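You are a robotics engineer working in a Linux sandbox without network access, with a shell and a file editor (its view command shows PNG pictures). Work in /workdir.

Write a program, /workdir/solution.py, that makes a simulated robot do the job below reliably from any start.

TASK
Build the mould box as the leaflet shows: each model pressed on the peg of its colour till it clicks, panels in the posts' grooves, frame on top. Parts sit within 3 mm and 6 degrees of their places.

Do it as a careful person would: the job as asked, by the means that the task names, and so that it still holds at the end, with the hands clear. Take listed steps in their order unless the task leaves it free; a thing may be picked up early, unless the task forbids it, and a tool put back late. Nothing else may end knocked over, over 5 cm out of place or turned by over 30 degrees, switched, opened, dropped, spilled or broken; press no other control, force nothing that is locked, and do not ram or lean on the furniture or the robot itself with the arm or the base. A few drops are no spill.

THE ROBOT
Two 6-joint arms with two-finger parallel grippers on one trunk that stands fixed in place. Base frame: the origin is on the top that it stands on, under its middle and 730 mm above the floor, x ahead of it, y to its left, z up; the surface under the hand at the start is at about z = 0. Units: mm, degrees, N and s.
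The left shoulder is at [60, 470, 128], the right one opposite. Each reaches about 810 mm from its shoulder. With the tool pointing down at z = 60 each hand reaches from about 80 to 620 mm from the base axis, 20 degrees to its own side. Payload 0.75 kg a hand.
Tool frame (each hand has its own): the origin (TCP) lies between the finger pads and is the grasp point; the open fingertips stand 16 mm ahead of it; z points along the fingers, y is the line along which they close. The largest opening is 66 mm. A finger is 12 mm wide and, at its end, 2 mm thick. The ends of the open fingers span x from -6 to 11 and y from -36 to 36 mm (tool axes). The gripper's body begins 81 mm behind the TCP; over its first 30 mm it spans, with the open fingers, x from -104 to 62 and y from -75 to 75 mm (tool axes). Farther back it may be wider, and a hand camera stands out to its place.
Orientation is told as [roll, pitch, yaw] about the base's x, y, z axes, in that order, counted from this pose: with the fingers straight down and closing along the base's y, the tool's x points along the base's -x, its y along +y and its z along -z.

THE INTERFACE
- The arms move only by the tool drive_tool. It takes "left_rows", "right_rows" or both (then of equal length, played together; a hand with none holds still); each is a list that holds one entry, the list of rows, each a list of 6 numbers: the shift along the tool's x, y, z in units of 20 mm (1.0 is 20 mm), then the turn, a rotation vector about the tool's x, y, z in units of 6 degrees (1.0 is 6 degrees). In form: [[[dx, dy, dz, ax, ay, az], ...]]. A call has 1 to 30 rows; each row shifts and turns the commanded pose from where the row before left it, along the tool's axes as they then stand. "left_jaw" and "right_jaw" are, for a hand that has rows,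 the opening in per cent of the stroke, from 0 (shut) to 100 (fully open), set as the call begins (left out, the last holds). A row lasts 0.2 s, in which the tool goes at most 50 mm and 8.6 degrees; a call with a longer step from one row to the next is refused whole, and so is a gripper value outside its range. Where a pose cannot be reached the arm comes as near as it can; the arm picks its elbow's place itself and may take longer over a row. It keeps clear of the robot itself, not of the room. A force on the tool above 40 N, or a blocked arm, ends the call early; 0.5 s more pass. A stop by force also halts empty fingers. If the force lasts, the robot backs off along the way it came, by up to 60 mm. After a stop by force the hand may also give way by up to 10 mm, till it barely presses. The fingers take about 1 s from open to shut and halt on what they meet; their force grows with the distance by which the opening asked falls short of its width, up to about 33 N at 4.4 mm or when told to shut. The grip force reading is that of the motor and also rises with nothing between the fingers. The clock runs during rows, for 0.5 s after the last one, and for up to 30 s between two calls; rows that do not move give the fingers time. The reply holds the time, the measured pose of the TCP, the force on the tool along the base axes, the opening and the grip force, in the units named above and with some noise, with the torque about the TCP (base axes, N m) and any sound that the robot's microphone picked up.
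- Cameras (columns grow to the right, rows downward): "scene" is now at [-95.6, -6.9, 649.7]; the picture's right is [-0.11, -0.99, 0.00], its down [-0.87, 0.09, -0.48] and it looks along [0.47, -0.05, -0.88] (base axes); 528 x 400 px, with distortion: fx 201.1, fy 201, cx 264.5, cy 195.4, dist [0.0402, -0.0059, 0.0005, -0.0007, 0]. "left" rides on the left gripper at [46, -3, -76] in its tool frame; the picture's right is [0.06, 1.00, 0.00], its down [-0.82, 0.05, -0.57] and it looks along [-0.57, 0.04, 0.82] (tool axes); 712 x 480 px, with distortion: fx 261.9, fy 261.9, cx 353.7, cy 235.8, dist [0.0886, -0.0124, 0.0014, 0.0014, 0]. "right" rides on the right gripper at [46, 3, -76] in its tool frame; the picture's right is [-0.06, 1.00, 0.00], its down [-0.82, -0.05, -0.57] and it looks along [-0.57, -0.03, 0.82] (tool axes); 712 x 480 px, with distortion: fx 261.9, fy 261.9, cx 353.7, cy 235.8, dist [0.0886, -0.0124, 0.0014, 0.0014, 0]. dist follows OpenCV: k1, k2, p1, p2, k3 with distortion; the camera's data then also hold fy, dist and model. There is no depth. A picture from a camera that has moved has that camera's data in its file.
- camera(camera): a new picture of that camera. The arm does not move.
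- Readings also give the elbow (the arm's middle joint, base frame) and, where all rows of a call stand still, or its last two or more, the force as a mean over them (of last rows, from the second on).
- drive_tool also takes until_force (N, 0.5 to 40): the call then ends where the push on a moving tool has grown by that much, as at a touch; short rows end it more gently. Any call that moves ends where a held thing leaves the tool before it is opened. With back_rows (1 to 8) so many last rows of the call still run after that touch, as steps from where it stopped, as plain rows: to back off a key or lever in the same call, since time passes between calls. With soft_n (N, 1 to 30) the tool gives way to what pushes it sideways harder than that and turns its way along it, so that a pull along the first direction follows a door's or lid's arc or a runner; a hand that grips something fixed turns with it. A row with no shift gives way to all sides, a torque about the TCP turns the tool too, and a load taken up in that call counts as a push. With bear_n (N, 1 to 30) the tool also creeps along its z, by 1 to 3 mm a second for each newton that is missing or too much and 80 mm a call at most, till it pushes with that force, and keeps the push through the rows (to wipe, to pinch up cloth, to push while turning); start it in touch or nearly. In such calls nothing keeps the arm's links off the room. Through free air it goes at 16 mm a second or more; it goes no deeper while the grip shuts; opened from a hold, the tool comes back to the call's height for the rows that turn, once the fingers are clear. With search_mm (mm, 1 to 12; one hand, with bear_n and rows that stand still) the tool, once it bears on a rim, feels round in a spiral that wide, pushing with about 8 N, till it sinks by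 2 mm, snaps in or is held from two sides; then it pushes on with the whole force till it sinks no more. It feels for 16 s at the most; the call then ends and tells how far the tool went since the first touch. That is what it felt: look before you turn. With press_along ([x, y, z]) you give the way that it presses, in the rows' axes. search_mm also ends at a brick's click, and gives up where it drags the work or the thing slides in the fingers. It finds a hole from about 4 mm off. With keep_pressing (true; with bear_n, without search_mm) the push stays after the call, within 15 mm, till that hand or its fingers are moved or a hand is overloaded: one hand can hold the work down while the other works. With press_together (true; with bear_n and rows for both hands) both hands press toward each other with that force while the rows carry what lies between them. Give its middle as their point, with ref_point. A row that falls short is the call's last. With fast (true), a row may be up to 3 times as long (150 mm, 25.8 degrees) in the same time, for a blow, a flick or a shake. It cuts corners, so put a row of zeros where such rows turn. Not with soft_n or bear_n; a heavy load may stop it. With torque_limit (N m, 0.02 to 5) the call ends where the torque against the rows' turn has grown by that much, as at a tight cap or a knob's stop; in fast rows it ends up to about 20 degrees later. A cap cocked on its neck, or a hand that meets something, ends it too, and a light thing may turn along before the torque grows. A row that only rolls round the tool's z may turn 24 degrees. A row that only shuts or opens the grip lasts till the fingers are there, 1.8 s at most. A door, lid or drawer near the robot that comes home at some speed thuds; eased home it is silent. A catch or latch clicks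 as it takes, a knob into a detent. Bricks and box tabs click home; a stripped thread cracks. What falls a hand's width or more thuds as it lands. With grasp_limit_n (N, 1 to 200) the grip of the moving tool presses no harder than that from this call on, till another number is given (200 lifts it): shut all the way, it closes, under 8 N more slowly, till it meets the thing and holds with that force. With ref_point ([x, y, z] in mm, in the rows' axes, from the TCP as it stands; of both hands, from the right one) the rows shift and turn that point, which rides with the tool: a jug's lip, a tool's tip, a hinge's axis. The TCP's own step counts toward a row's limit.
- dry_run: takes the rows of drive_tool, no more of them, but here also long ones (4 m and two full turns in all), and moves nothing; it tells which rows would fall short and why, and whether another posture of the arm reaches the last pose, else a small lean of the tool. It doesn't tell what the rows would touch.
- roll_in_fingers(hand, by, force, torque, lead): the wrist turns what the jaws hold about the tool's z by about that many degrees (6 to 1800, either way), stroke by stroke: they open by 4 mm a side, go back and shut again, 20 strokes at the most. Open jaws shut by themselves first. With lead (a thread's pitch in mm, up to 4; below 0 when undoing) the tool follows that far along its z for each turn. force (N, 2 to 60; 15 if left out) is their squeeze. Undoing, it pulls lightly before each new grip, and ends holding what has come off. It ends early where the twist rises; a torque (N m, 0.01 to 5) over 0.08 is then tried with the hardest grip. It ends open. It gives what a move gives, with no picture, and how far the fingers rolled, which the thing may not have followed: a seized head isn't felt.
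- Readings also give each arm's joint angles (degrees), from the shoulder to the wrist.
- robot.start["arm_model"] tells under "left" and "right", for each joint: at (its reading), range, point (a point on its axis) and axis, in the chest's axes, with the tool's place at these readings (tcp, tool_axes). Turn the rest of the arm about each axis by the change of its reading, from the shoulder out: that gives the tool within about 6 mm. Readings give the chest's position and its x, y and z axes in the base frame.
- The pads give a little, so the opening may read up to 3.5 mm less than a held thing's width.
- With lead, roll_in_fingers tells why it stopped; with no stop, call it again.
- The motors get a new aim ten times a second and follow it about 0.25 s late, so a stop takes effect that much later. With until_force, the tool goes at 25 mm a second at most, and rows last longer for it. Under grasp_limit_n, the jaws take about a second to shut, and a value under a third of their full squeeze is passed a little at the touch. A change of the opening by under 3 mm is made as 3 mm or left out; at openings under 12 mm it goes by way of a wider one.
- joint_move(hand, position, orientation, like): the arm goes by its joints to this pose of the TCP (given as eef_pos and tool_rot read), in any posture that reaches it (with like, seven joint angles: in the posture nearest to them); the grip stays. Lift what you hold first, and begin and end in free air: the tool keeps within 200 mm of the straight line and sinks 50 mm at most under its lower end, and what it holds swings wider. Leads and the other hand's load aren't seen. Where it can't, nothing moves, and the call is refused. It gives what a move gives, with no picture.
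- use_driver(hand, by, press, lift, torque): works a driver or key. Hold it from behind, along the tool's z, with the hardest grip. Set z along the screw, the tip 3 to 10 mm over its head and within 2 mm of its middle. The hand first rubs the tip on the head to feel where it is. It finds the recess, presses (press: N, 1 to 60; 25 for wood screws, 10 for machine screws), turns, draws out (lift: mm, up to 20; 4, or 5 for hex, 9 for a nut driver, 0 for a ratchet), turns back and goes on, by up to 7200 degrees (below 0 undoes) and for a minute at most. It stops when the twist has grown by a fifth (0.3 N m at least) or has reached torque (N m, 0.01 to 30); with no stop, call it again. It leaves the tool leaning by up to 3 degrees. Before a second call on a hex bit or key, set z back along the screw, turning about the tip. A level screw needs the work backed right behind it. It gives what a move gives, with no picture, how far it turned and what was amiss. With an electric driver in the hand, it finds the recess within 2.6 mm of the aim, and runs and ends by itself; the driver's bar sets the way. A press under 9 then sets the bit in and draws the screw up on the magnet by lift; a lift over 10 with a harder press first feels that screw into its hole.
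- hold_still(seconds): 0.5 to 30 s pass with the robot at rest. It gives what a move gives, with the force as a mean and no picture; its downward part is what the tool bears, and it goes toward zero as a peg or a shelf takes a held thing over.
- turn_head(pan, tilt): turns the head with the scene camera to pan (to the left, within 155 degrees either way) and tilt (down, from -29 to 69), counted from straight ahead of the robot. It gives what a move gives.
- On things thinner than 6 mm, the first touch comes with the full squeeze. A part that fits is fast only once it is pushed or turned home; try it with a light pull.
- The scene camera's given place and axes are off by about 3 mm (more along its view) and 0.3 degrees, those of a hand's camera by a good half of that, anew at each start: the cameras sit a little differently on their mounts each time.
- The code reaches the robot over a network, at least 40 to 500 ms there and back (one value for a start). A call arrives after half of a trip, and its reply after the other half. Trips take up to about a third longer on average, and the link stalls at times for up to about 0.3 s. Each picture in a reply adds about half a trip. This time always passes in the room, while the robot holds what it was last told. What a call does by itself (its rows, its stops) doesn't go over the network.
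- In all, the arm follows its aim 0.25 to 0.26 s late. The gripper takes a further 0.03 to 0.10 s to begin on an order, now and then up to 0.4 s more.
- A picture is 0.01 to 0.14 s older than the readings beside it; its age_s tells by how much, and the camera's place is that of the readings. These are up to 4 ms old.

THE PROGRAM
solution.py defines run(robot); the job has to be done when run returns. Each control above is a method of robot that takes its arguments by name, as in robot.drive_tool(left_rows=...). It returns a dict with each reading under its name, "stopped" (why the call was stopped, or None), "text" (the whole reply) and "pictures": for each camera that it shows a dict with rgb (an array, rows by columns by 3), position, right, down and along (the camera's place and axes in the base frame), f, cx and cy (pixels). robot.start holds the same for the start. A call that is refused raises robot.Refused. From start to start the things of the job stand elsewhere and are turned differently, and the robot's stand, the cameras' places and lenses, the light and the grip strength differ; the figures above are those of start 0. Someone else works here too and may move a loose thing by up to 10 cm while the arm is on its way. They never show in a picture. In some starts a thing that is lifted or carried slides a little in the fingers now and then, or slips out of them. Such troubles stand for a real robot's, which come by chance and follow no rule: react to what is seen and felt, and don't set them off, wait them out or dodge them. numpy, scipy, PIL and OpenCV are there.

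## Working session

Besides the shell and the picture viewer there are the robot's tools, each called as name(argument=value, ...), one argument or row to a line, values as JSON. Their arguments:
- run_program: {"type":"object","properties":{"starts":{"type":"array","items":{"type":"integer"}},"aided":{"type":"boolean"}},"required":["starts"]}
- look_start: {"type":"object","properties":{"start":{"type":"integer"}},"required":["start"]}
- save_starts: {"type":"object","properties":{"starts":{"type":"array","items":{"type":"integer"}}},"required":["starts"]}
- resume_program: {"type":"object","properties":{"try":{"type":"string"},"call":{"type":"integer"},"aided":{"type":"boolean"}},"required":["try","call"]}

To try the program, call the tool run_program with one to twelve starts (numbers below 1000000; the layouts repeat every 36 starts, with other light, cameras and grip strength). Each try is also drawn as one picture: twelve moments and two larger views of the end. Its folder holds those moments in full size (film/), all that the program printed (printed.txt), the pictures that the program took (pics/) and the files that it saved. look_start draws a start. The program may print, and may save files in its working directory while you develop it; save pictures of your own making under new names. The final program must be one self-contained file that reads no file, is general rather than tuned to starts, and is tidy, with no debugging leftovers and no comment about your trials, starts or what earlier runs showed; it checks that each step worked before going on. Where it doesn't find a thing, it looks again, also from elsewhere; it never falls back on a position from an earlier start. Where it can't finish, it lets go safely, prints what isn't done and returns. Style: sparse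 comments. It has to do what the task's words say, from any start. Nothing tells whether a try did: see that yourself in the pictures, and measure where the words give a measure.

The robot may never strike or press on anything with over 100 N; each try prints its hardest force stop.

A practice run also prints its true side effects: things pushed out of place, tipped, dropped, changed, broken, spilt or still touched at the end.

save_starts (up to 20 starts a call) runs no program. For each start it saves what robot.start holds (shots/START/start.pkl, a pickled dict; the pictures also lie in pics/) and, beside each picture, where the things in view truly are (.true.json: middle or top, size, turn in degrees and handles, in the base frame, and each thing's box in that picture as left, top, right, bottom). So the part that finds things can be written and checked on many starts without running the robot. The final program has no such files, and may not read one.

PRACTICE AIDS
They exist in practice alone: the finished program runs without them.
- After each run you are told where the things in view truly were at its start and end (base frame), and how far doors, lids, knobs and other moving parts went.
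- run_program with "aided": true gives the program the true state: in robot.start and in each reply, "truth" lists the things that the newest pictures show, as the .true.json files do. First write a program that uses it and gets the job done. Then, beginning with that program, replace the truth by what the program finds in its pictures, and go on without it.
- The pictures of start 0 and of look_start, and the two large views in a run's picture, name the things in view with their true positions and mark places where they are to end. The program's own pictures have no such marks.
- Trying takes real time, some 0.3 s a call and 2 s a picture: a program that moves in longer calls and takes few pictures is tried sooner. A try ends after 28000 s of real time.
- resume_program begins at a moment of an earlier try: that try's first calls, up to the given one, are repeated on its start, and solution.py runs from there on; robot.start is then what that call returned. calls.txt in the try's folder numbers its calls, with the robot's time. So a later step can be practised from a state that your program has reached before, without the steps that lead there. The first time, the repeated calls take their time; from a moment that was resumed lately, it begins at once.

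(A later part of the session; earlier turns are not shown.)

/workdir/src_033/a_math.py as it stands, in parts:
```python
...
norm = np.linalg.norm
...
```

run_program(
  starts=[145,146,151,154,158,160,165,166,170,174,175,176],
)

```text
start 145: the program ran to its end; ended at 1100 s after 444 calls; force stops 0; side effects: none; picture: runs/033_start145/film.png
truly, at the start (base frame, mm): mould base middle [334.0, -52.0, 12.0], turned -141.0 degrees; corner post middle [122.0, -23.0, 36.0], turned 98.0 degrees; corner post middle [280.0, 340.0, 36.0], turned -9.0 degrees; corner post middle [256.0, 284.0, 36.0], turned 139.0 degrees; corner post middle [65.0, 132.0, 36.0], turned 153.0 degrees; short side panel middle [350.0, 207.0, 34.0], turned -111.0 degrees; short side panel middle [383.0, 194.0, 34.0], turned -111.0 degrees; long side panel middle [417.0, 181.0, 34.0], turned -111.0 degrees; long side panel middle [450.0, 168.0, 34.0], turned -111.0 degrees; tie frame middle [402.0, -263.0, 6.0], turned -3.0 degrees; model buoy middle [121.0, -225.0, 13.0], turned -64.0 degrees; model cask middle [315.0, -434.0, 11.0], turned -6.0 degrees; model capstan middle [428.0, -371.0, 12.0], turned 53.0 degrees; slotted block middle [400.0, 188.0, 11.0], turned -111.0 degrees; mould box leaflet middle [614.0, 15.0, 133.0], turned -92.0 degrees; model paint pot middle [662.0, 306.0, 24.0], turned -78.0 degrees
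truly, at the end (base frame, mm): mould base middle [335.0, -52.0, 12.0], turned -141.0 degrees; corner post middle [312.0, -134.0, 42.0], turned -141.0 degrees; corner post middle [358.0, 32.0, 42.0], turned 39.0 degrees; corner post middle [248.0, -56.0, 42.0], turned 129.0 degrees; corner post middle [420.0, -46.0, 42.0], turned -51.0 degrees; short side panel middle [389.0, -7.0, 42.0], turned -51.0 degrees; short side panel middle [280.0, -96.0, 42.0], turned 129.0 degrees; long side panel middle [304.0, -12.0, 42.0], turned 38.0 degrees; long side panel middle [366.0, -90.0, 42.0], turned 39.0 degrees; tie frame middle [335.0, -51.0, 74.0], turned 39.0 degrees; model buoy middle [364.0, -28.0, 36.0], turned -139.0 degrees; model cask middle [335.0, -52.0, 34.0], turned -97.0 degrees; model capstan middle [305.0, -75.0, 34.0], turned -161.0 degrees; lamp mast middle [335.0, 490.0, 27.0], turned -90.0 degrees; tug funnel middle [320.0, 565.0, 20.0], turned -90.0 degrees; wheelhouse roof middle [245.0, 475.0, 9.0], turned -100.0 degrees
The mould box is built.

start 146: the program ran to its end; ended at 1020 s after 379 calls; force stops 0; side effects: none; picture: runs/033_start146/film.png
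truly, at the start (base frame, mm): mould base middle [319.0, -39.0, 12.0], turned 21.0 degrees; corner post middle [121.0, -42.0, 36.0], turned 79.0 degrees; corner post middle [274.0, 249.0, 36.0], turned 79.0 degrees; corner post middle [159.0, 326.0, 36.0], turned 146.0 degrees; corner post middle [509.0, 257.0, 36.0], turned 18.0 degrees; short side panel middle [326.0, 154.0, 34.0], turned -76.0 degrees; short side panel middle [361.0, 162.0, 34.0], turned -76.0 degrees; long side panel middle [396.0, 170.0, 34.0], turned -76.0 degrees; long side panel middle [431.0, 179.0, 34.0], turned -76.0 degrees; tie frame middle [373.0, -381.0, 6.0], turned -130.0 degrees; model buoy middle [149.0, -314.0, 13.0], turned 145.0 degrees; model cask middle [151.0, -246.0, 11.0], turned -113.0 degrees; model capstan middle [203.0, -374.0, 12.0], turned 154.0 degrees; slotted block middle [379.0, 166.0, 11.0], turned -76.0 degrees; mould box leaflet middle [606.0, -3.0, 133.0], turned -86.0 degrees; silicone tub middle [650.0, -370.0, 65.0], turned -90.0 degrees
truly, at the end (base frame, mm): mould base middle [318.0, -39.0, 12.0], turned 21.0 degrees; corner post middle [401.0, -61.0, 42.0], turned -69.0 degrees; corner post middle [270.0, -111.0, 42.0], turned -159.0 degrees; corner post middle [235.0, -17.0, 42.0], turned 111.0 degrees; corner post middle [366.0, 33.0, 42.0], turned 21.0 degrees; short side panel middle [384.0, -14.0, 42.0], turned -69.0 degrees; short side panel middle [253.0, -64.0, 42.0], turned 111.0 degrees; long side panel middle [336.0, -86.0, 42.0], turned 21.0 degrees; long side panel middle [301.0, 8.0, 42.0], turned 21.0 degrees; tie frame middle [319.0, -39.0, 74.0], turned 21.0 degrees; model buoy middle [283.0, -53.0, 36.0], turned -160.0 degrees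; model cask middle [318.0, -39.0, 34.0], turned -160.0 degrees; model capstan middle [354.0, -26.0, 34.0], turned -21.0 degrees; lamp mast middle [335.0, 490.0, 27.0], turned -90.0 degrees; tug funnel middle [320.0, 565.0, 20.0], turned -90.0 degrees; wheelhouse roof middle [245.0, 475.0, 9.0], turned -100.0 degrees
The mould box is built.

start 151: the program ran to its end; ended at 1126 s after 408 calls; force stops 0; side effects: none; picture: runs/033_start151/film.png
truly, at the start (base frame, mm): mould base middle [350.0, -122.0, 12.0], turned -16.0 degrees; corner post middle [410.0, 342.0, 36.0], turned -65.0 degrees; corner post middle [551.0, 263.0, 36.0], turned -79.0 degrees; corner post middle [214.0, 214.0, 36.0], turned 117.0 degrees; corner post middle [376.0, 79.0, 36.0], turned 87.0 degrees; short side panel middle [302.0, 233.0, 34.0], turned -108.0 degrees; short side panel middle [337.0, 222.0, 34.0], turned -108.0 degrees; long side panel middle [371.0, 211.0, 34.0], turned -108.0 degrees; long side panel middle [405.0, 199.0, 34.0], turned -108.0 degrees; tie frame middle [353.0, -400.0, 6.0], turned 100.0 degrees; model buoy middle [241.0, -277.0, 13.0], turned 178.0 degrees; model cask middle [164.0, -213.0, 11.0], turned -36.0 degrees; model capstan middle [147.0, -16.0, 12.0], turned 43.0 degrees; slotted block middle [354.0, 216.0, 11.0], turned -108.0 degrees; mould box leaflet middle [599.0, -95.0, 133.0], turned -91.0 degrees; model paint pot middle [662.0, 306.0, 24.0], turned -78.0 degrees
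truly, at the end (base frame, mm): mould base middle [349.0, -120.0, 12.0], turned -17.0 degrees; corner post middle [297.0, -51.0, 42.0], turned 73.0 degrees; corner post middle [267.0, -147.0, 42.0], turned 163.0 degrees; corner post middle [401.0, -189.0, 42.0], turned -107.0 degrees; corner post middle [431.0, -93.0, 42.0], turned -18.0 degrees; short side panel middle [283.0, -99.0, 42.0], turned 72.0 degrees; short side panel middle [416.0, -141.0, 42.0], turned 73.0 degrees; long side panel middle [364.0, -72.0, 42.0], turned 163.0 degrees; long side panel middle [334.0, -168.0, 42.0], turned -18.0 degrees; tie frame middle [349.0, -119.0, 74.0], turned 162.0 degrees; model buoy middle [313.0, -109.0, 36.0], turned 118.0 degrees; model cask middle [349.0, -120.0, 34.0], turned 119.0 degrees; model capstan middle [386.0, -131.0, 34.0], turned -103.0 degrees; lamp mast middle [335.0, 490.0, 27.0], turned -90.0 degrees; wheelhouse roof middle [245.0, 475.0, 9.0], turned -100.0 degrees; tug funnel middle [320.0, 565.0, 20.0], turned -90.0 degrees
The mould box is built.

start 154: the program ran to its end; ended at 1179 s after 415 calls; force stops 0; side effects: none; picture: runs/033_start154/film.png
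truly, at the start (base frame, mm): mould base middle [359.0, -146.0, 12.0], turned -145.0 degrees; corner post middle [203.0, -82.0, 36.0], turned -31.0 degrees; corner post middle [190.0, 302.0, 36.0], turned 65.0 degrees; corner post middle [93.0, -4.0, 36.0], turned 39.0 degrees; corner post middle [443.0, 228.0, 36.0], turned -173.0 degrees; short side panel middle [285.0, 218.0, 34.0], turned -98.0 degrees; short side panel middle [320.0, 213.0, 34.0], turned -98.0 degrees; long side panel middle [356.0, 208.0, 34.0], turned -98.0 degrees; long side panel middle [392.0, 203.0, 34.0], turned -98.0 degrees; tie frame middle [271.0, -378.0, 6.0], turned -177.0 degrees; model buoy middle [107.0, -234.0, 13.0], turned -154.0 degrees; model cask middle [150.0, -170.0, 11.0], turned 155.0 degrees; model capstan middle [261.0, 107.0, 12.0], turned -175.0 degrees; slotted block middle [338.0, 211.0, 11.0], turned -98.0 degrees; mould box leaflet middle [603.0, -90.0, 133.0], turned -93.0 degrees; silicone tub middle [650.0, -370.0, 65.0], turned -90.0 degrees
truly, at the end (base frame, mm): mould base middle [358.0, -146.0, 12.0], turned -146.0 degrees; corner post middle [327.0, -226.0, 42.0], turned -147.0 degrees; corner post middle [389.0, -66.0, 42.0], turned 34.0 degrees; corner post middle [444.0, -149.0, 42.0], turned -56.0 degrees; corner post middle [272.0, -143.0, 42.0], turned 124.0 degrees; short side panel middle [416.0, -108.0, 42.0], turned -56.0 degrees; short side panel middle [300.0, -184.0, 42.0], turned 124.0 degrees; long side panel middle [330.0, -104.0, 42.0], turned -147.0 degrees; long side panel middle [386.0, -187.0, 42.0], turned 34.0 degrees; tie frame middle [357.0, -145.0, 74.0], turned -147.0 degrees; model buoy middle [389.0, -125.0,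 36.0], turned -146.0 degrees; model cask middle [358.0, -146.0, 34.0], turned -102.0 degrees; model capstan middle [326.0, -167.0, 34.0], turned 169.0 degrees; lamp mast middle [335.0, 490.0, 27.0], turned -90.0 degrees; tug funnel middle [320.0, 565.0, 20.0], turned -90.0 degrees; wheelhouse roof middle [245.0, 475.0, 9.0], turned -100.0 degrees
The mould box is built.

start 158: the program ran to its end; ended at 1124 s after 425 calls; force stops 0; side effects: none; picture: runs/033_start158/film.png
truly, at the start (base frame, mm): mould base middle [361.0, -26.0, 12.0], turned 90.0 degrees; corner post middle [219.0, 42.0, 36.0], turned 77.0 degrees; corner post middle [153.0, 263.0, 36.0], turned -140.0 degrees; corner post middle [453.0, 139.0, 36.0], turned -115.0 degrees; corner post middle [343.0, 350.0, 36.0], turned -130.0 degrees; short side panel middle [295.0, 199.0, 34.0], turned -91.0 degrees; short side panel middle [331.0, 198.0, 34.0], turned -91.0 degrees; long side panel middle [367.0, 198.0, 34.0], turned -91.0 degrees; long side panel middle [403.0, 197.0, 34.0], turned -91.0 degrees; tie frame middle [332.0, -281.0, 6.0], turned -172.0 degrees; model buoy middle [235.0, -166.0, 13.0], turned 22.0 degrees; model cask middle [125.0, -14.0, 11.0], turned 60.0 degrees; model capstan middle [99.0, -252.0, 12.0], turned -99.0 degrees; slotted block middle [349.0, 198.0, 11.0], turned -91.0 degrees; mould box leaflet middle [605.0, -90.0, 133.0], turned -90.0 degrees; model paint pot middle [662.0, 306.0, 24.0], turned -78.0 degrees
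truly, at the end (base frame, mm): mould base middle [360.0, -26.0, 12.0], turned 90.0 degrees; corner post middle [410.0, -97.0, 42.0], turned -90.0 degrees; corner post middle [410.0, 44.0, 42.0], turned 0.0 degrees; corner post middle [310.0, -97.0, 42.0], turned 180.0 degrees; corner post middle [310.0, 44.0, 42.0], turned 89.0 degrees; short side panel middle [360.0, -97.0, 42.0], turned 0.0 degrees; long side panel middle [310.0, -26.0, 42.0], turned 89.0 degrees; long side panel middle [410.0, -26.0, 42.0], turned -90.0 degrees; tie frame middle [360.0, -26.0, 74.0], turned -90.0 degrees; model buoy middle [360.0, -64.0, 36.0], turned -61.0 degrees; model cask middle [360.0, -26.0, 34.0], turned -149.0 degrees; model capstan middle [361.0, 12.0, 34.0], turned -87.0 degrees; lamp mast middle [335.0, 490.0, 27.0], turned -90.0 degrees; tug funnel middle [320.0, 565.0, 20.0], turned -90.0 degrees; wheelhouse roof middle [245.0, 475.0, 9.0], turned -100.0 degrees; wheelhouse middle [235.0, 565.0, 15.0], turned -78.0 degrees
The mould box is built.

start 160: the program ran to its end; ended at 981 s after 378 calls; force stops 0; side effects: none; picture: runs/033_start160/film.png
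truly, at the start (base frame, mm): mould base middle [310.0, -16.0, 12.0], turned -80.0 degrees; corner post middle [435.0, -57.0, 36.0], turned -92.0 degrees; corner post middle [254.0, 159.0, 36.0], turned 30.0 degrees; corner post middle [40.0, 189.0, 36.0], turned 26.0 degrees; corner post middle [288.0, 298.0, 36.0], turned -144.0 degrees; short side panel middle [312.0, 198.0, 34.0], turned -105.0 degrees; short side panel middle [346.0, 189.0, 34.0], turned -105.0 degrees; long side panel middle [381.0, 180.0, 34.0], turned -105.0 degrees; long side panel middle [416.0, 170.0, 34.0], turned -105.0 degrees; tie frame middle [342.0, -294.0, 6.0], turned -96.0 degrees; model buoy middle [222.0, -401.0, 13.0], turned -73.0 degrees; model cask middle [180.0, -195.0, 11.0], turned -69.0 degrees; model capstan middle [233.0, -179.0, 12.0], turned -136.0 degrees; slotted block middle [364.0, 184.0, 11.0], turned -105.0 degrees; mould box leaflet middle [598.0, -88.0, 133.0], turned -87.0 degrees; silicone tub middle [650.0, -370.0, 65.0], turned -90.0 degrees
truly, at the end (base frame, mm): mould base middle [310.0, -16.0, 12.0], turned -80.0 degrees; corner post middle [274.0, -94.0, 42.0], turned -170.0 degrees; corner post middle [373.0, -76.0, 42.0], turned -80.0 degrees; corner post middle [248.0, 44.0, 42.0], turned 100.0 degrees; corner post middle [347.0, 62.0, 42.0], turned 10.0 degrees; short side panel middle [323.0, -85.0, 42.0], turned 11.0 degrees; long side panel middle [261.0, -26.0, 42.0], turned -80.0 degrees; long side panel middle [360.0, -7.0, 42.0], turned 101.0 degrees; tie frame middle [310.0, -17.0, 74.0], turned -79.0 degrees; model buoy middle [304.0, 22.0, 36.0], turned -72.0 degrees; model cask middle [310.0, -16.0, 34.0], turned 162.0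 degrees; model capstan middle [317.0, -53.0, 34.0], turned -65.0 degrees; lamp mast middle [335.0, 490.0, 27.0], turned -90.0 degrees; wheelhouse roof middle [245.0, 475.0, 9.0], turned -100.0 degrees; tug funnel middle [320.0, 565.0, 20.0], turned -90.0 degrees; wheelhouse middle [235.0, 565.0, 15.0], turned -78.0 degrees
The mould box is built.

start 165: the program ran to its end; ended at 1019 s after 399 calls; force stops 0; side effects: none; picture: runs/033_start165/film.png
truly, at the start (base frame, mm): mould base middle [334.0, -25.0, 12.0], turned -26.0 degrees; corner post middle [177.0, 77.0, 36.0], turned -149.0 degrees; corner post middle [140.0, -64.0, 36.0], turned 140.0 degrees; corner post middle [219.0, 136.0, 36.0], turned -83.0 degrees; corner post middle [62.0, 323.0, 36.0], turned 124.0 degrees; short side panel middle [232.0, 270.0, 34.0], turned -96.0 degrees; short side panel middle [267.0, 266.0, 34.0], turned -96.0 degrees; long side panel middle [303.0, 262.0, 34.0], turned -96.0 degrees; long side panel middle [339.0, 258.0, 34.0], turned -96.0 degrees; tie frame middle [425.0, -342.0, 6.0], turned 128.0 degrees; model buoy middle [143.0, -237.0, 13.0], turned 118.0 degrees; model cask middle [370.0, -171.0, 11.0], turned 131.0 degrees; model capstan middle [149.0, -341.0, 12.0], turned -107.0 degrees; mould box leaflet middle [612.0, 78.0, 133.0], turned -87.0 degrees; slotted block middle [285.0, 264.0, 11.0], turned -96.0 degrees; silicone tub middle [650.0, -320.0, 65.0], turned -90.0 degrees
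truly, at the end (base frame, mm): mould base middle [334.0, -25.0, 12.0], turned -26.0 degrees; corner post middle [375.0, -100.0, 42.0], turned -116.0 degrees; corner post middle [419.0, -10.0, 42.0], turned -26.0 degrees; corner post middle [248.0, -39.0, 42.0], turned 154.0 degrees; corner post middle [292.0, 51.0, 42.0], turned 64.0 degrees; short side panel middle [271.0, 7.0, 42.0], turned 64.0 degrees; short side panel middle [398.0, -55.0, 42.0], turned 64.0 degrees; long side panel middle [355.0, 21.0, 42.0], turned 154.0 degrees; long side panel middle [311.0, -70.0, 42.0], turned 154.0 degrees; tie frame middle [334.0, -24.0, 74.0], turned 154.0 degrees; model buoy middle [299.0, -8.0, 36.0], turned 170.0 degrees; model cask middle [334.0, -25.0, 34.0], turned 170.0 degrees; model capstan middle [368.0, -41.0, 34.0], turned -60.0 degrees; lamp mast middle [335.0, 540.0, 27.0], turned -90.0 degrees; wheelhouse roof middle [245.0, 525.0, 9.0], turned -100.0 degrees; anchor windlass middle [415.0, 535.0, 12.0], turned -104.0 degrees
The mould box is built.

start 166: the program ran to its end; ended at 1091 s after 420 calls; force stops 0; side effects: none; picture: runs/033_start166/film.png
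truly, at the start (base frame, mm): mould base middle [358.0, -28.0, 12.0], turned -56.0 degrees; corner post middle [75.0, 70.0, 36.0], turned 170.0 degrees; corner post middle [459.0, 192.0, 36.0], turned 75.0 degrees; corner post middle [156.0, 17.0, 36.0], turned 7.0 degrees; corner post middle [177.0, 371.0, 36.0], turned -170.0 degrees; short side panel middle [256.0, 230.0, 34.0], turned -104.0 degrees; short side panel middle [291.0, 221.0, 34.0], turned -104.0 degrees; long side panel middle [326.0, 212.0, 34.0], turned -104.0 degrees; long side panel middle [361.0, 203.0, 34.0], turned -104.0 degrees; tie frame middle [244.0, -297.0, 6.0], turned -84.0 degrees; model buoy middle [426.0, -465.0, 13.0], turned -109.0 degrees; model cask middle [357.0, -437.0, 11.0], turned 92.0 degrees; model capstan middle [81.0, -20.0, 12.0], turned 110.0 degrees; slotted block middle [308.0, 217.0, 11.0], turned -104.0 degrees; mould box leaflet middle [593.0, -85.0, 133.0], turned -89.0 degrees; silicone tub middle [650.0, -370.0, 65.0], turned -90.0 degrees
truly, at the end (base frame, mm): mould base middle [357.0, -29.0, 12.0], turned -56.0 degrees; corner post middle [355.0, -115.0, 42.0], turned -146.0 degrees; corner post middle [360.0, 58.0, 42.0], turned 34.0 degrees; corner post middle [438.0, -59.0, 42.0], turned -56.0 degrees; corner post middle [277.0, 2.0, 42.0], turned 124.0 degrees; short side panel middle [319.0, 29.0, 42.0], turned 34.0 degrees; short side panel middle [396.0, -88.0, 42.0], turned 34.0 degrees; long side panel middle [400.0, -1.0, 42.0], turned 124.0 degrees; long side panel middle [316.0, -56.0, 42.0], turned -56.0 degrees; tie frame middle [358.0, -29.0, 74.0], turned 124.0 degrees; model buoy middle [336.0, 3.0, 36.0], turned -81.0 degrees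; model cask middle [357.0, -29.0, 34.0], turned -63.0 degrees; model capstan middle [379.0, -60.0, 34.0], turned -73.0 degrees; lamp mast middle [335.0, 490.0, 27.0], turned -90.0 degrees; wheelhouse roof middle [245.0, 475.0, 9.0], turned -100.0 degrees; tug funnel middle [320.0, 565.0, 20.0], turned -90.0 degrees
The mould box is built.

start 170: the program ran to its end; ended at 982 s after 393 calls; force stops 0; side effects: none; picture: runs/033_start170/film.png
truly, at the start (base frame, mm): mould base middle [312.0, -36.0, 12.0], turned -88.0 degrees; corner post middle [277.0, -240.0, 36.0], turned 129.0 degrees; corner post middle [456.0, 72.0, 36.0], turned -28.0 degrees; corner post middle [189.0, -75.0, 36.0], turned -54.0 degrees; corner post middle [432.0, 304.0, 36.0], turned -90.0 degrees; short side panel middle [353.0, 189.0, 34.0], turned -90.0 degrees; short side panel middle [389.0, 189.0, 34.0], turned -90.0 degrees; long side panel middle [425.0, 189.0, 34.0], turned -90.0 degrees; long side panel middle [461.0, 189.0, 34.0], turned -90.0 degrees; tie frame middle [376.0, -380.0, 6.0], turned -62.0 degrees; model buoy middle [189.0, -192.0, 13.0], turned -94.0 degrees; model cask middle [437.0, -51.0, 11.0], turned -69.0 degrees; model capstan middle [135.0, -85.0, 12.0], turned 145.0 degrees; slotted block middle [407.0, 189.0, 11.0], turned -90.0 degrees; mould box leaflet middle [598.0, -81.0, 133.0], turned -92.0 degrees; silicone tub middle [650.0, -370.0, 65.0], turned -90.0 degrees
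truly, at the end (base frame, mm): mould base middle [312.0, -36.0, 12.0], turned -88.0 degrees; corner post middle [265.0, -108.0, 42.0], turned -177.0 degrees; corner post middle [365.0, -104.0, 42.0], turned -88.0 degrees; corner post middle [259.0, 32.0, 42.0], turned 93.0 degrees; short side panel middle [316.0, -105.0, 42.0], turned 3.0 degrees; long side panel middle [262.0, -38.0, 42.0], turned -88.0 degrees; long side panel middle [362.0, -33.0, 42.0], turned 93.0 degrees; tie frame middle [312.0, -36.0, 74.0], turned -87.0 degrees; model buoy middle [311.0, 2.0, 36.0], turned -102.0 degrees; model cask middle [312.0, -36.0, 34.0], turned 154.0 degrees; model capstan middle [314.0, -74.0, 34.0], turned -12.0 degrees; lamp mast middle [335.0, 490.0, 27.0], turned -90.0 degrees; wheelhouse roof middle [245.0, 475.0, 9.0], turned -100.0 degrees; tug funnel middle [320.0, 565.0, 20.0], turned -90.0 degrees; wheelhouse middle [235.0, 565.0, 15.0], turned -78.0 degrees; tug funnel middle [390.0, 560.0, 20.0], turned -90.0 degrees
The mould box is built.

start 174: the program ran to its end; ended at 975 s after 376 calls; force stops 0; side effects: none; picture: runs/033_start174/film.png
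truly, at the start (base frame, mm): mould base middle [338.0, -119.0, 12.0], turned 178.0 degrees; corner post middle [293.0, -260.0, 36.0], turned -5.0 degrees; corner post middle [492.0, -44.0, 36.0], turned -46.0 degrees; corner post middle [120.0, 249.0, 36.0], turned 76.0 degrees; corner post middle [187.0, -19.0, 36.0], turned 50.0 degrees; short side panel middle [345.0, 62.0, 34.0], turned -93.0 degrees; short side panel middle [381.0, 59.0, 34.0], turned -93.0 degrees; long side panel middle [417.0, 57.0, 34.0], turned -93.0 degrees; long side panel middle [453.0, 55.0, 34.0], turned -93.0 degrees; tie frame middle [257.0, -416.0, 6.0], turned -5.0 degrees; model buoy middle [229.0, -257.0, 13.0], turned -159.0 degrees; model cask middle [393.0, -391.0, 11.0], turned -67.0 degrees; model capstan middle [457.0, -330.0, 12.0], turned 46.0 degrees; slotted block middle [399.0, 58.0, 11.0], turned -93.0 degrees; silicone tub middle [650.0, -470.0, 65.0], turned -90.0 degrees; silicone tub middle [650.0, -570.0, 65.0], turned -90.0 degrees
truly, at the end (base frame, mm): mould base middle [338.0, -116.0, 12.0], turned 176.0 degrees; corner post middle [271.0, -61.0, 42.0], turned 86.0 degrees; corner post middle [412.0, -71.0, 42.0], turned -4.0 degrees; corner post middle [265.0, -161.0, 42.0], turned 176.0 degrees; corner post middle [405.0, -171.0, 42.0], turned -94.0 degrees; short side panel middle [408.0, -121.0, 42.0], turned -94.0 degrees; short side panel middle [268.0, -112.0, 42.0], turned -94.0 degrees; long side panel middle [342.0, -66.0, 42.0], turned 175.0 degrees; long side panel middle [335.0, -166.0, 42.0], turned -4.0 degrees; tie frame middle [338.0, -116.0, 74.0], turned -4.0 degrees; model buoy middle [376.0, -119.0, 36.0], turned -51.0 degrees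; model cask middle [338.0, -116.0, 34.0], turned 180.0 degrees; model capstan middle [300.0, -113.0, 34.0], turned -175.0 degrees; tug funnel middle [320.0, 465.0, 20.0], turned -90.0 degrees; wheelhouse middle [235.0, 465.0, 15.0], turned -78.0 degrees; tug funnel middle [390.0, 460.0, 20.0], turned -90.0 degrees
The mould box is built.

start 175: the program ran to its end; ended at 1190 s after 448 calls; force stops 0; side effects: none; picture: runs/033_start175/film.png
truly, at the start (base frame, mm): mould base middle [386.0, -70.0, 12.0], turned 80.0 degrees; corner post middle [128.0, 109.0, 36.0], turned 119.0 degrees; corner post middle [209.0, 63.0, 36.0], turned 89.0 degrees; corner post middle [204.0, 184.0, 36.0], turned 58.0 degrees; corner post middle [154.0, 297.0, 36.0], turned 173.0 degrees; short side panel middle [351.0, 180.0, 34.0], turned -104.0 degrees; short side panel middle [385.0, 171.0, 34.0], turned -104.0 degrees; long side panel middle [420.0, 162.0, 34.0], turned -104.0 degrees; long side panel middle [455.0, 153.0, 34.0], turned -104.0 degrees; tie frame middle [382.0, -329.0, 6.0], turned -7.0 degrees; model buoy middle [259.0, -88.0, 13.0], turned 71.0 degrees; model cask middle [188.0, -278.0, 11.0], turned -23.0 degrees; model capstan middle [173.0, -113.0, 12.0], turned 46.0 degrees; slotted block middle [403.0, 166.0, 11.0], turned -104.0 degrees; mould box leaflet middle [619.0, -60.0, 133.0], turned -90.0 degrees; wheelhouse roof middle [245.0, 475.0, 9.0], turned -100.0 degrees
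truly, at the end (base frame, mm): mould base middle [383.0, -67.0, 12.0], turned 79.0 degrees; corner post middle [419.0, -145.0, 42.0], turned -101.0 degrees; corner post middle [320.0, -126.0, 42.0], turned 169.0 degrees; corner post middle [446.0, -8.0, 42.0], turned -11.0 degrees; corner post middle [348.0, 11.0, 42.0], turned 79.0 degrees; short side panel middle [397.0, 2.0, 42.0], turned 169.0 degrees; short side panel middle [370.0, -136.0, 42.0], turned -11.0 degrees; long side panel middle [334.0, -57.0, 42.0], turned 78.0 degrees; long side panel middle [433.0, -76.0, 42.0], turned -101.0 degrees; tie frame middle [384.0, -67.0, 74.0], turned -101.0 degrees; model buoy middle [376.0, -105.0, 36.0], turned -72.0 degrees; model cask middle [383.0, -67.0, 34.0], turned -103.0 degrees; model capstan middle [390.0, -30.0, 34.0], turned 94.0 degrees; lamp mast middle [335.0, 490.0, 27.0], turned -90.0 degrees; tug funnel middle [320.0, 565.0, 20.0], turned -90.0 degrees; wheelhouse roof middle [245.0, 475.0, 9.0], turned -100.0 degrees
the long panel won't go into its place as it is held
The mould box is built.

start 176: the program ran to its end; ended at 1073 s after 405 calls; force stops 0; side effects: none; picture: runs/033_start176/film.png
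truly, at the start (base frame, mm): mould base middle [331.0, -36.0, 12.0], turned -71.0 degrees; corner post middle [191.0, -57.0, 36.0], turned -159.0 degrees; corner post middle [394.0, 111.0, 36.0], turned 116.0 degrees; corner post middle [49.0, 129.0, 36.0], turned -5.0 degrees; corner post middle [174.0, 187.0, 36.0], turned -80.0 degrees; short side panel middle [271.0, 233.0, 34.0], turned -60.0 degrees; short side panel middle [303.0, 251.0, 34.0], turned -60.0 degrees; long side panel middle [334.0, 269.0, 34.0], turned -60.0 degrees; long side panel middle [365.0, 286.0, 34.0], turned -60.0 degrees; tie frame middle [432.0, -296.0, 6.0], turned -146.0 degrees; model buoy middle [19.0, -268.0, 13.0], turned -58.0 degrees; model cask middle [117.0, 2.0, 11.0], turned -78.0 degrees; model capstan middle [103.0, -149.0, 12.0], turned -43.0 degrees; mould box leaflet middle [555.0, 61.0, 133.0], turned -89.0 degrees; slotted block middle [318.0, 260.0, 11.0], turned -60.0 degrees; silicone tub middle [600.0, -320.0, 65.0], turned -90.0 degrees
truly, at the end (base frame, mm): mould base middle [331.0, -36.0, 12.0], turned -71.0 degrees; corner post middle [402.0, -86.0, 42.0], turned -71.0 degrees; corner post middle [306.0, -118.0, 42.0], turned -161.0 degrees; corner post middle [260.0, 14.0, 42.0], turned 109.0 degrees; corner post middle [355.0, 47.0, 42.0], turned 19.0 degrees; short side panel middle [355.0, -102.0, 42.0], turned -161.0 degrees; long side panel middle [378.0, -20.0, 42.0], turned -70.0 degrees; long side panel middle [283.0, -52.0, 42.0], turned -71.0 degrees; tie frame middle [331.0, -35.0, 74.0], turned -71.0 degrees; model buoy middle [318.0, 0.0, 36.0], turned 62.0 degrees; model cask middle [331.0, -36.0, 34.0], turned 175.0 degrees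; model capstan middle [343.0, -72.0, 34.0], turned -56.0 degrees; lamp mast middle [285.0, 540.0, 27.0], turned -90.0 degrees; anchor windlass middle [365.0, 535.0, 12.0], turned -104.0 degrees; wheelhouse roof middle [195.0, 525.0, 9.0], turned -100.0 degrees; tug funnel middle [340.0, 610.0, 20.0], turned -90.0 degrees
the buoy isn't where it was
The mould box is built.
```

```bash
cd /workdir; md5sum solution.py; ls runs/033_start158; cat dev/lastpics.py; cat dev/j2.py | head -30
```

```text
e30f2d0e00dcfbb97c078eb33f4fe47a  solution.py
calls.txt
film
film.png
pics
printed.txt
solution.py
# lastpics.py RUN STARTS... : the last hand picture of each try, side by side
import sys,glob
from PIL import Image, ImageDraw
run=sys.argv[1]; S=sys.argv[2:]
W,H=400,270; nc=min(len(S),4 if len(S)>4 else 2)
out=Image.new('RGB',(W*nc,H*((len(S)+nc-1)//nc)))
for i,s in enumerate(S):
    f=sorted(glob.glob(f'/workdir/runs/{run}_start{s}/pics/*.png'),key=lambda p:int(p.split('/')[-1].split('_')[0]))[-1]
    im=Image.open(f).convert('RGB').crop((106,0,606,338)).resize((W,H)); ImageDraw.Draw(im).text((4,4),s,fill=(255,0,0))
    out.paste(im,(W*(i%nc),H*(i//nc)))
out.save('/workdir/view/a.png')
from core import *
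SEATS={'corner post':[(x,y,42) for x in(-70,70) for y in(-50,50)],'long side panel':[(0,-50,42),(0,50,42)],'short side panel':[(-70,0,42),(70,0,42)],
 'tie frame':[(0,0,74)],'model buoy':[(-38,0,36)],'model cask':[(0,0,34)],'model capstan':[(38,0,34)]}
for run in sys.argv[1:]:
    R=replies(run); tr=[r[2]['truth'] for c,r in enumerate(R) if c and r[0]=='camera' and r[2].get('truth')][-1]
    b=[t for t in tr if t['name']=='mould base'][0]; B=shift(*b['centre'][:2],0)@rz(b['yaw']); print(run,b['centre'],b['yaw'])
    for t in tr:
        for i,s in enumerate(SEATS.get(t['name'],[])):
            off=apply(inv(B),t['centre'])-s
            if norm(off[:2])<15: print('  ',t['name'],i,off,t['tilt'],t['yaw']-b['yaw'])
```

```bash
cd /workdir; python3 dev/lastpics.py 033 145 146 151 154 158 160 165 166 170 174 175 176; python3 - <<'EOF'
import numpy as np
# end truth as reported: base; posts; short; long; frame; buoy, cask, capstan  (x, y, yaw)
E={145:((335,-52,-141),[(312,-134,-141),(358,32,39),(248,-56,129),(420,-46,-51)],[(389,-7,-51),(280,-96,129)],[(304,-12,38),(366,-90,39)],(335,-51,39),[(364,-28),(335,-52),(305,-75)]),
146:((318,-39,21),[(401,-61,-69),(270,-111,-159),(235,-17,111),(366,33,21)],[(384,-14,-69),(253,-64,111)],[(336,-86,21),(301,8,21)],(319,-39,21),[(283,-53),(318,-39),(354,-26)]),
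151:((349,-120,-17),[(297,-51,73),(267,-147,163),(401,-189,-107),(431,-93,-18)],[(283,-99,72),(416,-141,73)],[(364,-72,163),(334,-168,-18)],(349,-119,162),[(313,-109),(349,-120),(386,-131)]),
154:((358,-146,-146),[(327,-226,-147),(389,-66,34),(444,-149,-56),(272,-143,124)],[(416,-108,-56),(300,-184,124)],[(330,-104,-147),(386,-187,34)],(357,-145,-147),[(389,-125),(358,-146),(326,-167)]),
158:((360,-26,90),[(410,-97,-90),(410,44,0),(310,-97,180),(310,44,89)],[(360,-97,0)],[(310,-26,89),(410,-26,-90)],(360,-26,-90),[(360,-64),(360,-26),(361,12)]),
160:((310,-16,-80),[(274,-94,-170),(373,-76,-80),(248,44,100),(347,62,10)],[(323,-85,11)],[(261,-26,-80),(360,-7,101)],(310,-17,-79),[(304,22),(310,-16),(317,-53)]),
165:((334,-25,-26),[(375,-100,-116),(419,-10,-26),(248,-39,154),(292,51,64)],[(271,7,64),(398,-55,64)],[(355,21,154),(311,-70,154)],(334,-24,154),[(299,-8),(334,-25),(368,-41)]),
166:((357,-29,-56),[(355,-115,-146),(360,58,34),(438,-59,-56),(277,2,124)],[(319,29,34),(396,-88,34)],[(400,-1,124),(316,-56,-56)],(358,-29,124),[(336,3),(357,-29),(379,-60)]),
170:((312,-36,-88),[(265,-108,-177),(365,-104,-88),(259,32,93)],[(316,-105,3)],[(262,-38,-88),(362,-33,93)],(312,-36,-87),[(311,2),(312,-36),(314,-74)]),
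174:((338,-116,176),[(271,-61,86),(412,-71,-4),(265,-161,176),(405,-171,-94)],[(408,-121,-94),(268,-112,-94)],[(342,-66,175),(335,-166,-4)],(338,-116,-4),[(376,-119),(338,-116),(300,-113)]),
175:((383,-67,79),[(419,-145,-101),(320,-126,169),(446,-8,-11),(348,11,79)],[(397,2,169),(370,-136,-11)],[(334,-57,78),(433,-76,-101)],(384,-67,-101),[(376,-105),(383,-67),(390,-30)]),
176:((331,-36,-71),[(402,-86,-71),(306,-118,-161),(260,14,109),(355,47,19)],[(355,-102,-161)],[(378,-20,-70),(283,-52,-71)],(331,-35,-71),[(318,0),(331,-36),(343,-72)])}
for s,(b,P,S,L,F,M) in E.items():
    a=np.radians(b[2]); R=np.array([[np.cos(a),np.sin(a)],[-np.sin(a),np.cos(a)]]); loc=lambda p:R@(np.array(p[:2])-b[:2])
    d=[];t=[]
    wrap=lambda v,m:abs((v+m/2)%m-m/2)
    for p in P:
        q=loc(p); sg=np.sign(q); d.append(np.linalg.norm(q-sg*(70,50))); t.append(wrap(p[2]-b[2]-{(-1,-1):180,(1,-1):270,(1,1):0,(-1,1):90}[tuple(sg)],360))
    for p in S: d.append(np.linalg.norm(abs(loc(p))-(70,0))); t.append(wrap(p[2]-b[2]-90,180))
    for p in L: d.append(np.linalg.norm(abs(loc(p))-(0,50))); t.append(wrap(p[2]-b[2],180))
    d.append(np.linalg.norm(loc(F))); t.append(wrap(F[2]-b[2],180))
    for p,x in zip(M,(-38,0,38)): d.append(np.linalg.norm(loc(p)-(x,0)))
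    print(s,len(d),'parts; worst',round(max(d),1),'mm',max(t),'deg')
EOF
```

```text
145 12 parts; worst 1.6 mm 1.0 deg
146 12 parts; worst 1.0 mm 0.0 deg
151 12 parts; worst 1.1 mm 1.0 deg
154 12 parts; worst 1.4 mm 1.0 deg
158 11 parts; worst 1.0 mm 1.0 deg
160 11 parts; worst 1.6 mm 1.0 deg
165 12 parts; worst 1.4 mm 0.0 deg
166 12 parts; worst 1.5 mm 0.0 deg
170 10 parts; worst 1.8 mm 1.0 deg
174 12 parts; worst 0.9 mm 1.0 deg
175 12 parts; worst 1.1 mm 1.0 deg
176 11 parts; worst 1.2 mm 1.0 deg
```

View /workdir/view/a.png

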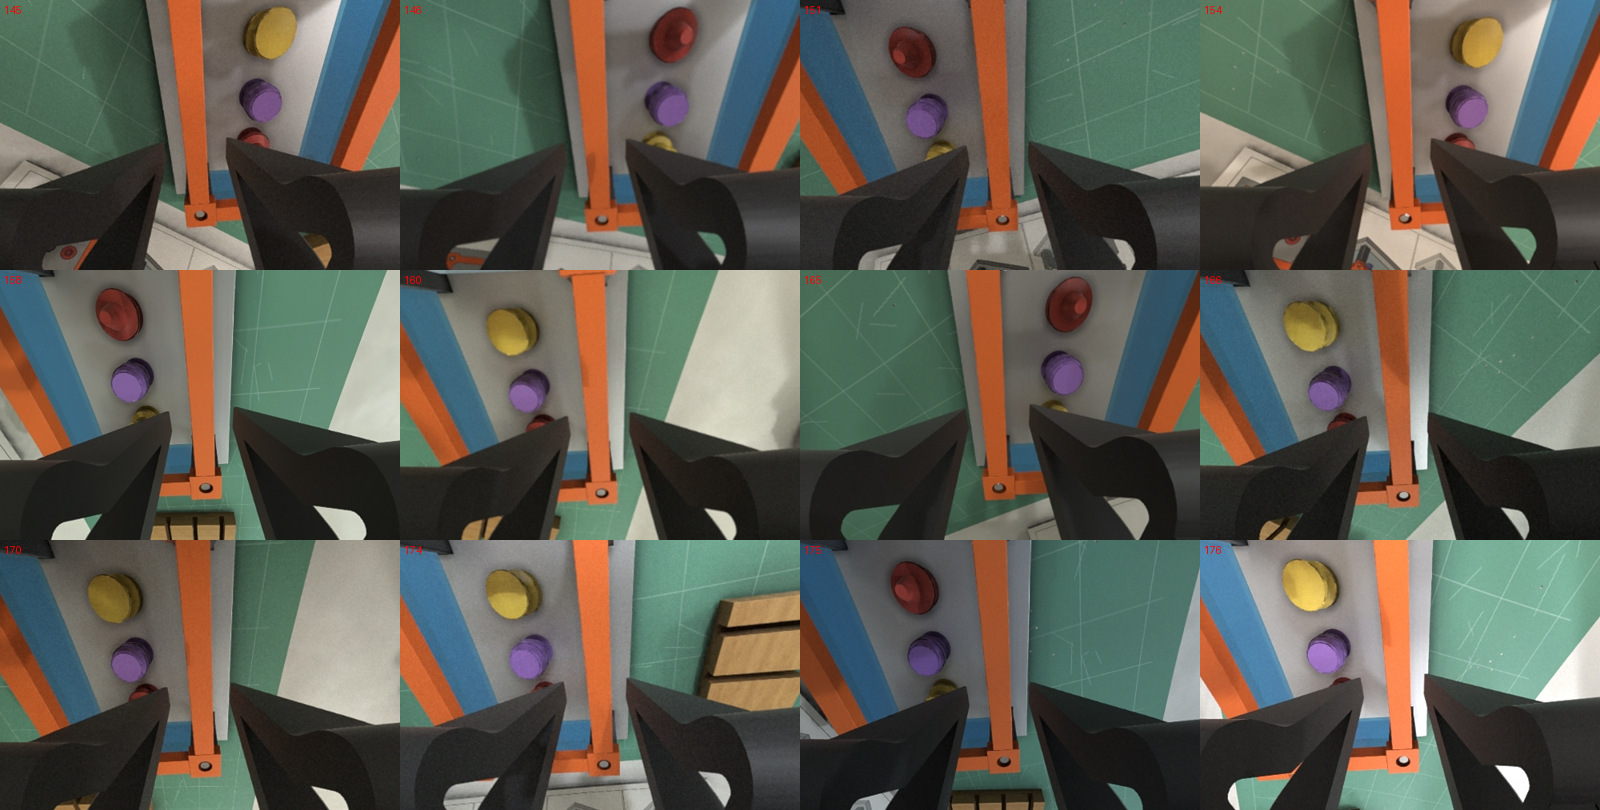

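```bash
cd /workdir; ls runs/033_start176/pics | grep png | tr '\n' ' ' | cut -c1-900; echo; ls runs/033_start175/pics | grep png | tr '\n' ' ' | cut -c1-1900; echo; cat dev/pics.py; head -3 runs/033_start176/calls.txt | cut -c1-200
```

```text
000_left.png 000_right.png 000_scene.png 008_scene.png 011_right.png 015_right.png 019_right.png 023_right.png 027_right.png 031_right.png 034_right.png 038_left.png 042_left.png 045_left.png 049_left.png 052_left.png 055_left.png 057_left.png 061_left.png 064_left.png 072_left.png 079_left.png 082_left.png 093_left.png 096_left.png 110_left.png 115_right.png 118_right.png 123_scene.png 128_right.png 131_right.png 143_right.png 145_right.png 158_right.png 170_right.png 173_right.png 177_right.png 184_right.png 186_right.png 197_right.png 202_left.png 204_left.png 210_left.png 213_left.png 223_left.png 227_left.png 230_left.png 241_left.png 243_left.png 253_left.png 256_left.png 258_left.png 266_left.png 268_left.png 279_left.png 284_right.png 287_right.png 298_right.png 300_right.png 309_right.png 312_left.png 320_left.png 329_left.png 338_right.png 341_left.png 347_left.png 355_left.png

000_left.png 000_right.png 000_scene.png 008_scene.png 011_right.png 015_right.png 018_right.png 021_right.png 025_right.png 028_right.png 031_right.png 037_left.png 041_left.png 044_left.png 047_left.png 051_left.png 054_left.png 056_left.png 060_right.png 064_right.png 072_right.png 075_right.png 091_right.png 094_right.png 097_right.png 108_right.png 110_right.png 120_right.png 124_right.png 129_left.png 139_left.png 141_left.png 151_left.png 154_left.png 158_left.png 166_left.png 168_left.png 177_left.png 188_left.png 191_left.png 195_left.png 201_left.png 203_left.png 212_left.png 215_left.png 220_right.png 230_right.png 232_right.png 243_right.png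 246_left.png 251_right.png 263_right.png 265_right.png 275_right.png 279_left.png 289_left.png 296_left.png 302_left.png 309_left.png 315_left.png 318_left.png 320_right.png 330_right.png 332_left.png 342_left.png 352_left.png 361_right.png 364_left.png 373_left.png 375_right.png 386_right.png 392_right.png 400_right.png 404_left.png 413_left.png 420_left.png 429_left.png 432_left.png 442_left.png 445_right.png 455_right.png 463_right.png 471_right.png 473_right.png 475_right.png 478_right.png 488_right.png 500_right.png 

# pics.py RUN from to [w=] [nc=] : pictures by file number
import sys,glob,cv2,numpy as np
a=[x for x in sys.argv[2:] if '=' not in x]; o=dict(w='330',nc='4',crop='1'); o.update(x.split('=') for x in sys.argv[2:] if '=' in x)
fs=sorted(glob.glob(f'/workdir/runs/{sys.argv[1]}/pics/*.png'),key=lambda p:int(p.split('/')[-1].split('_')[0]))
num=lambda p:int(p.split('/')[-1].split('_')[0])
fs=[f for f in fs if int(a[0])<=num(f)<=int(a[1])] if len(a)==2 else [f for f in fs if str(num(f)) in a]
w=int(o['w']); h=w*2//3; ims=[]
for f in fs:
    im=cv2.imread(f)
    if o['crop']=='1' and 'scene' not in f: im=im[:340,100:610]
    im=cv2.resize(im,(w,h),interpolation=cv2.INTER_AREA); im=np.clip(im*(215/np.percentile(im,98)),0,255).astype(np.uint8)
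    cv2.putText(im,f.split('/')[-1][:-4],(4,14),0,.5,(0,0,255),1,cv2.LINE_AA); ims.append(im)
nc=min(int(o['nc']),len(ims))
while len(ims)%nc: ims.append(ims[0]*0)
cv2.imwrite('/workdir/view/a.png',np.vstack([np.hstack(ims[i:i+nc]) for i in range(0,len(ims),nc)]))
1 1.0 s joint_move
2 1.8 s joint_move
3 5.2 s drive_tool
```

```bash
cd /workdir; python3 dev/pics.py 033_start176 8 115 118 123 128 131 w=440 nc=3; cp view/a.png view/b.png; python3 dev/pics.py 033_start175 279 400 w=270 nc=6
```

```text
(no output)
```

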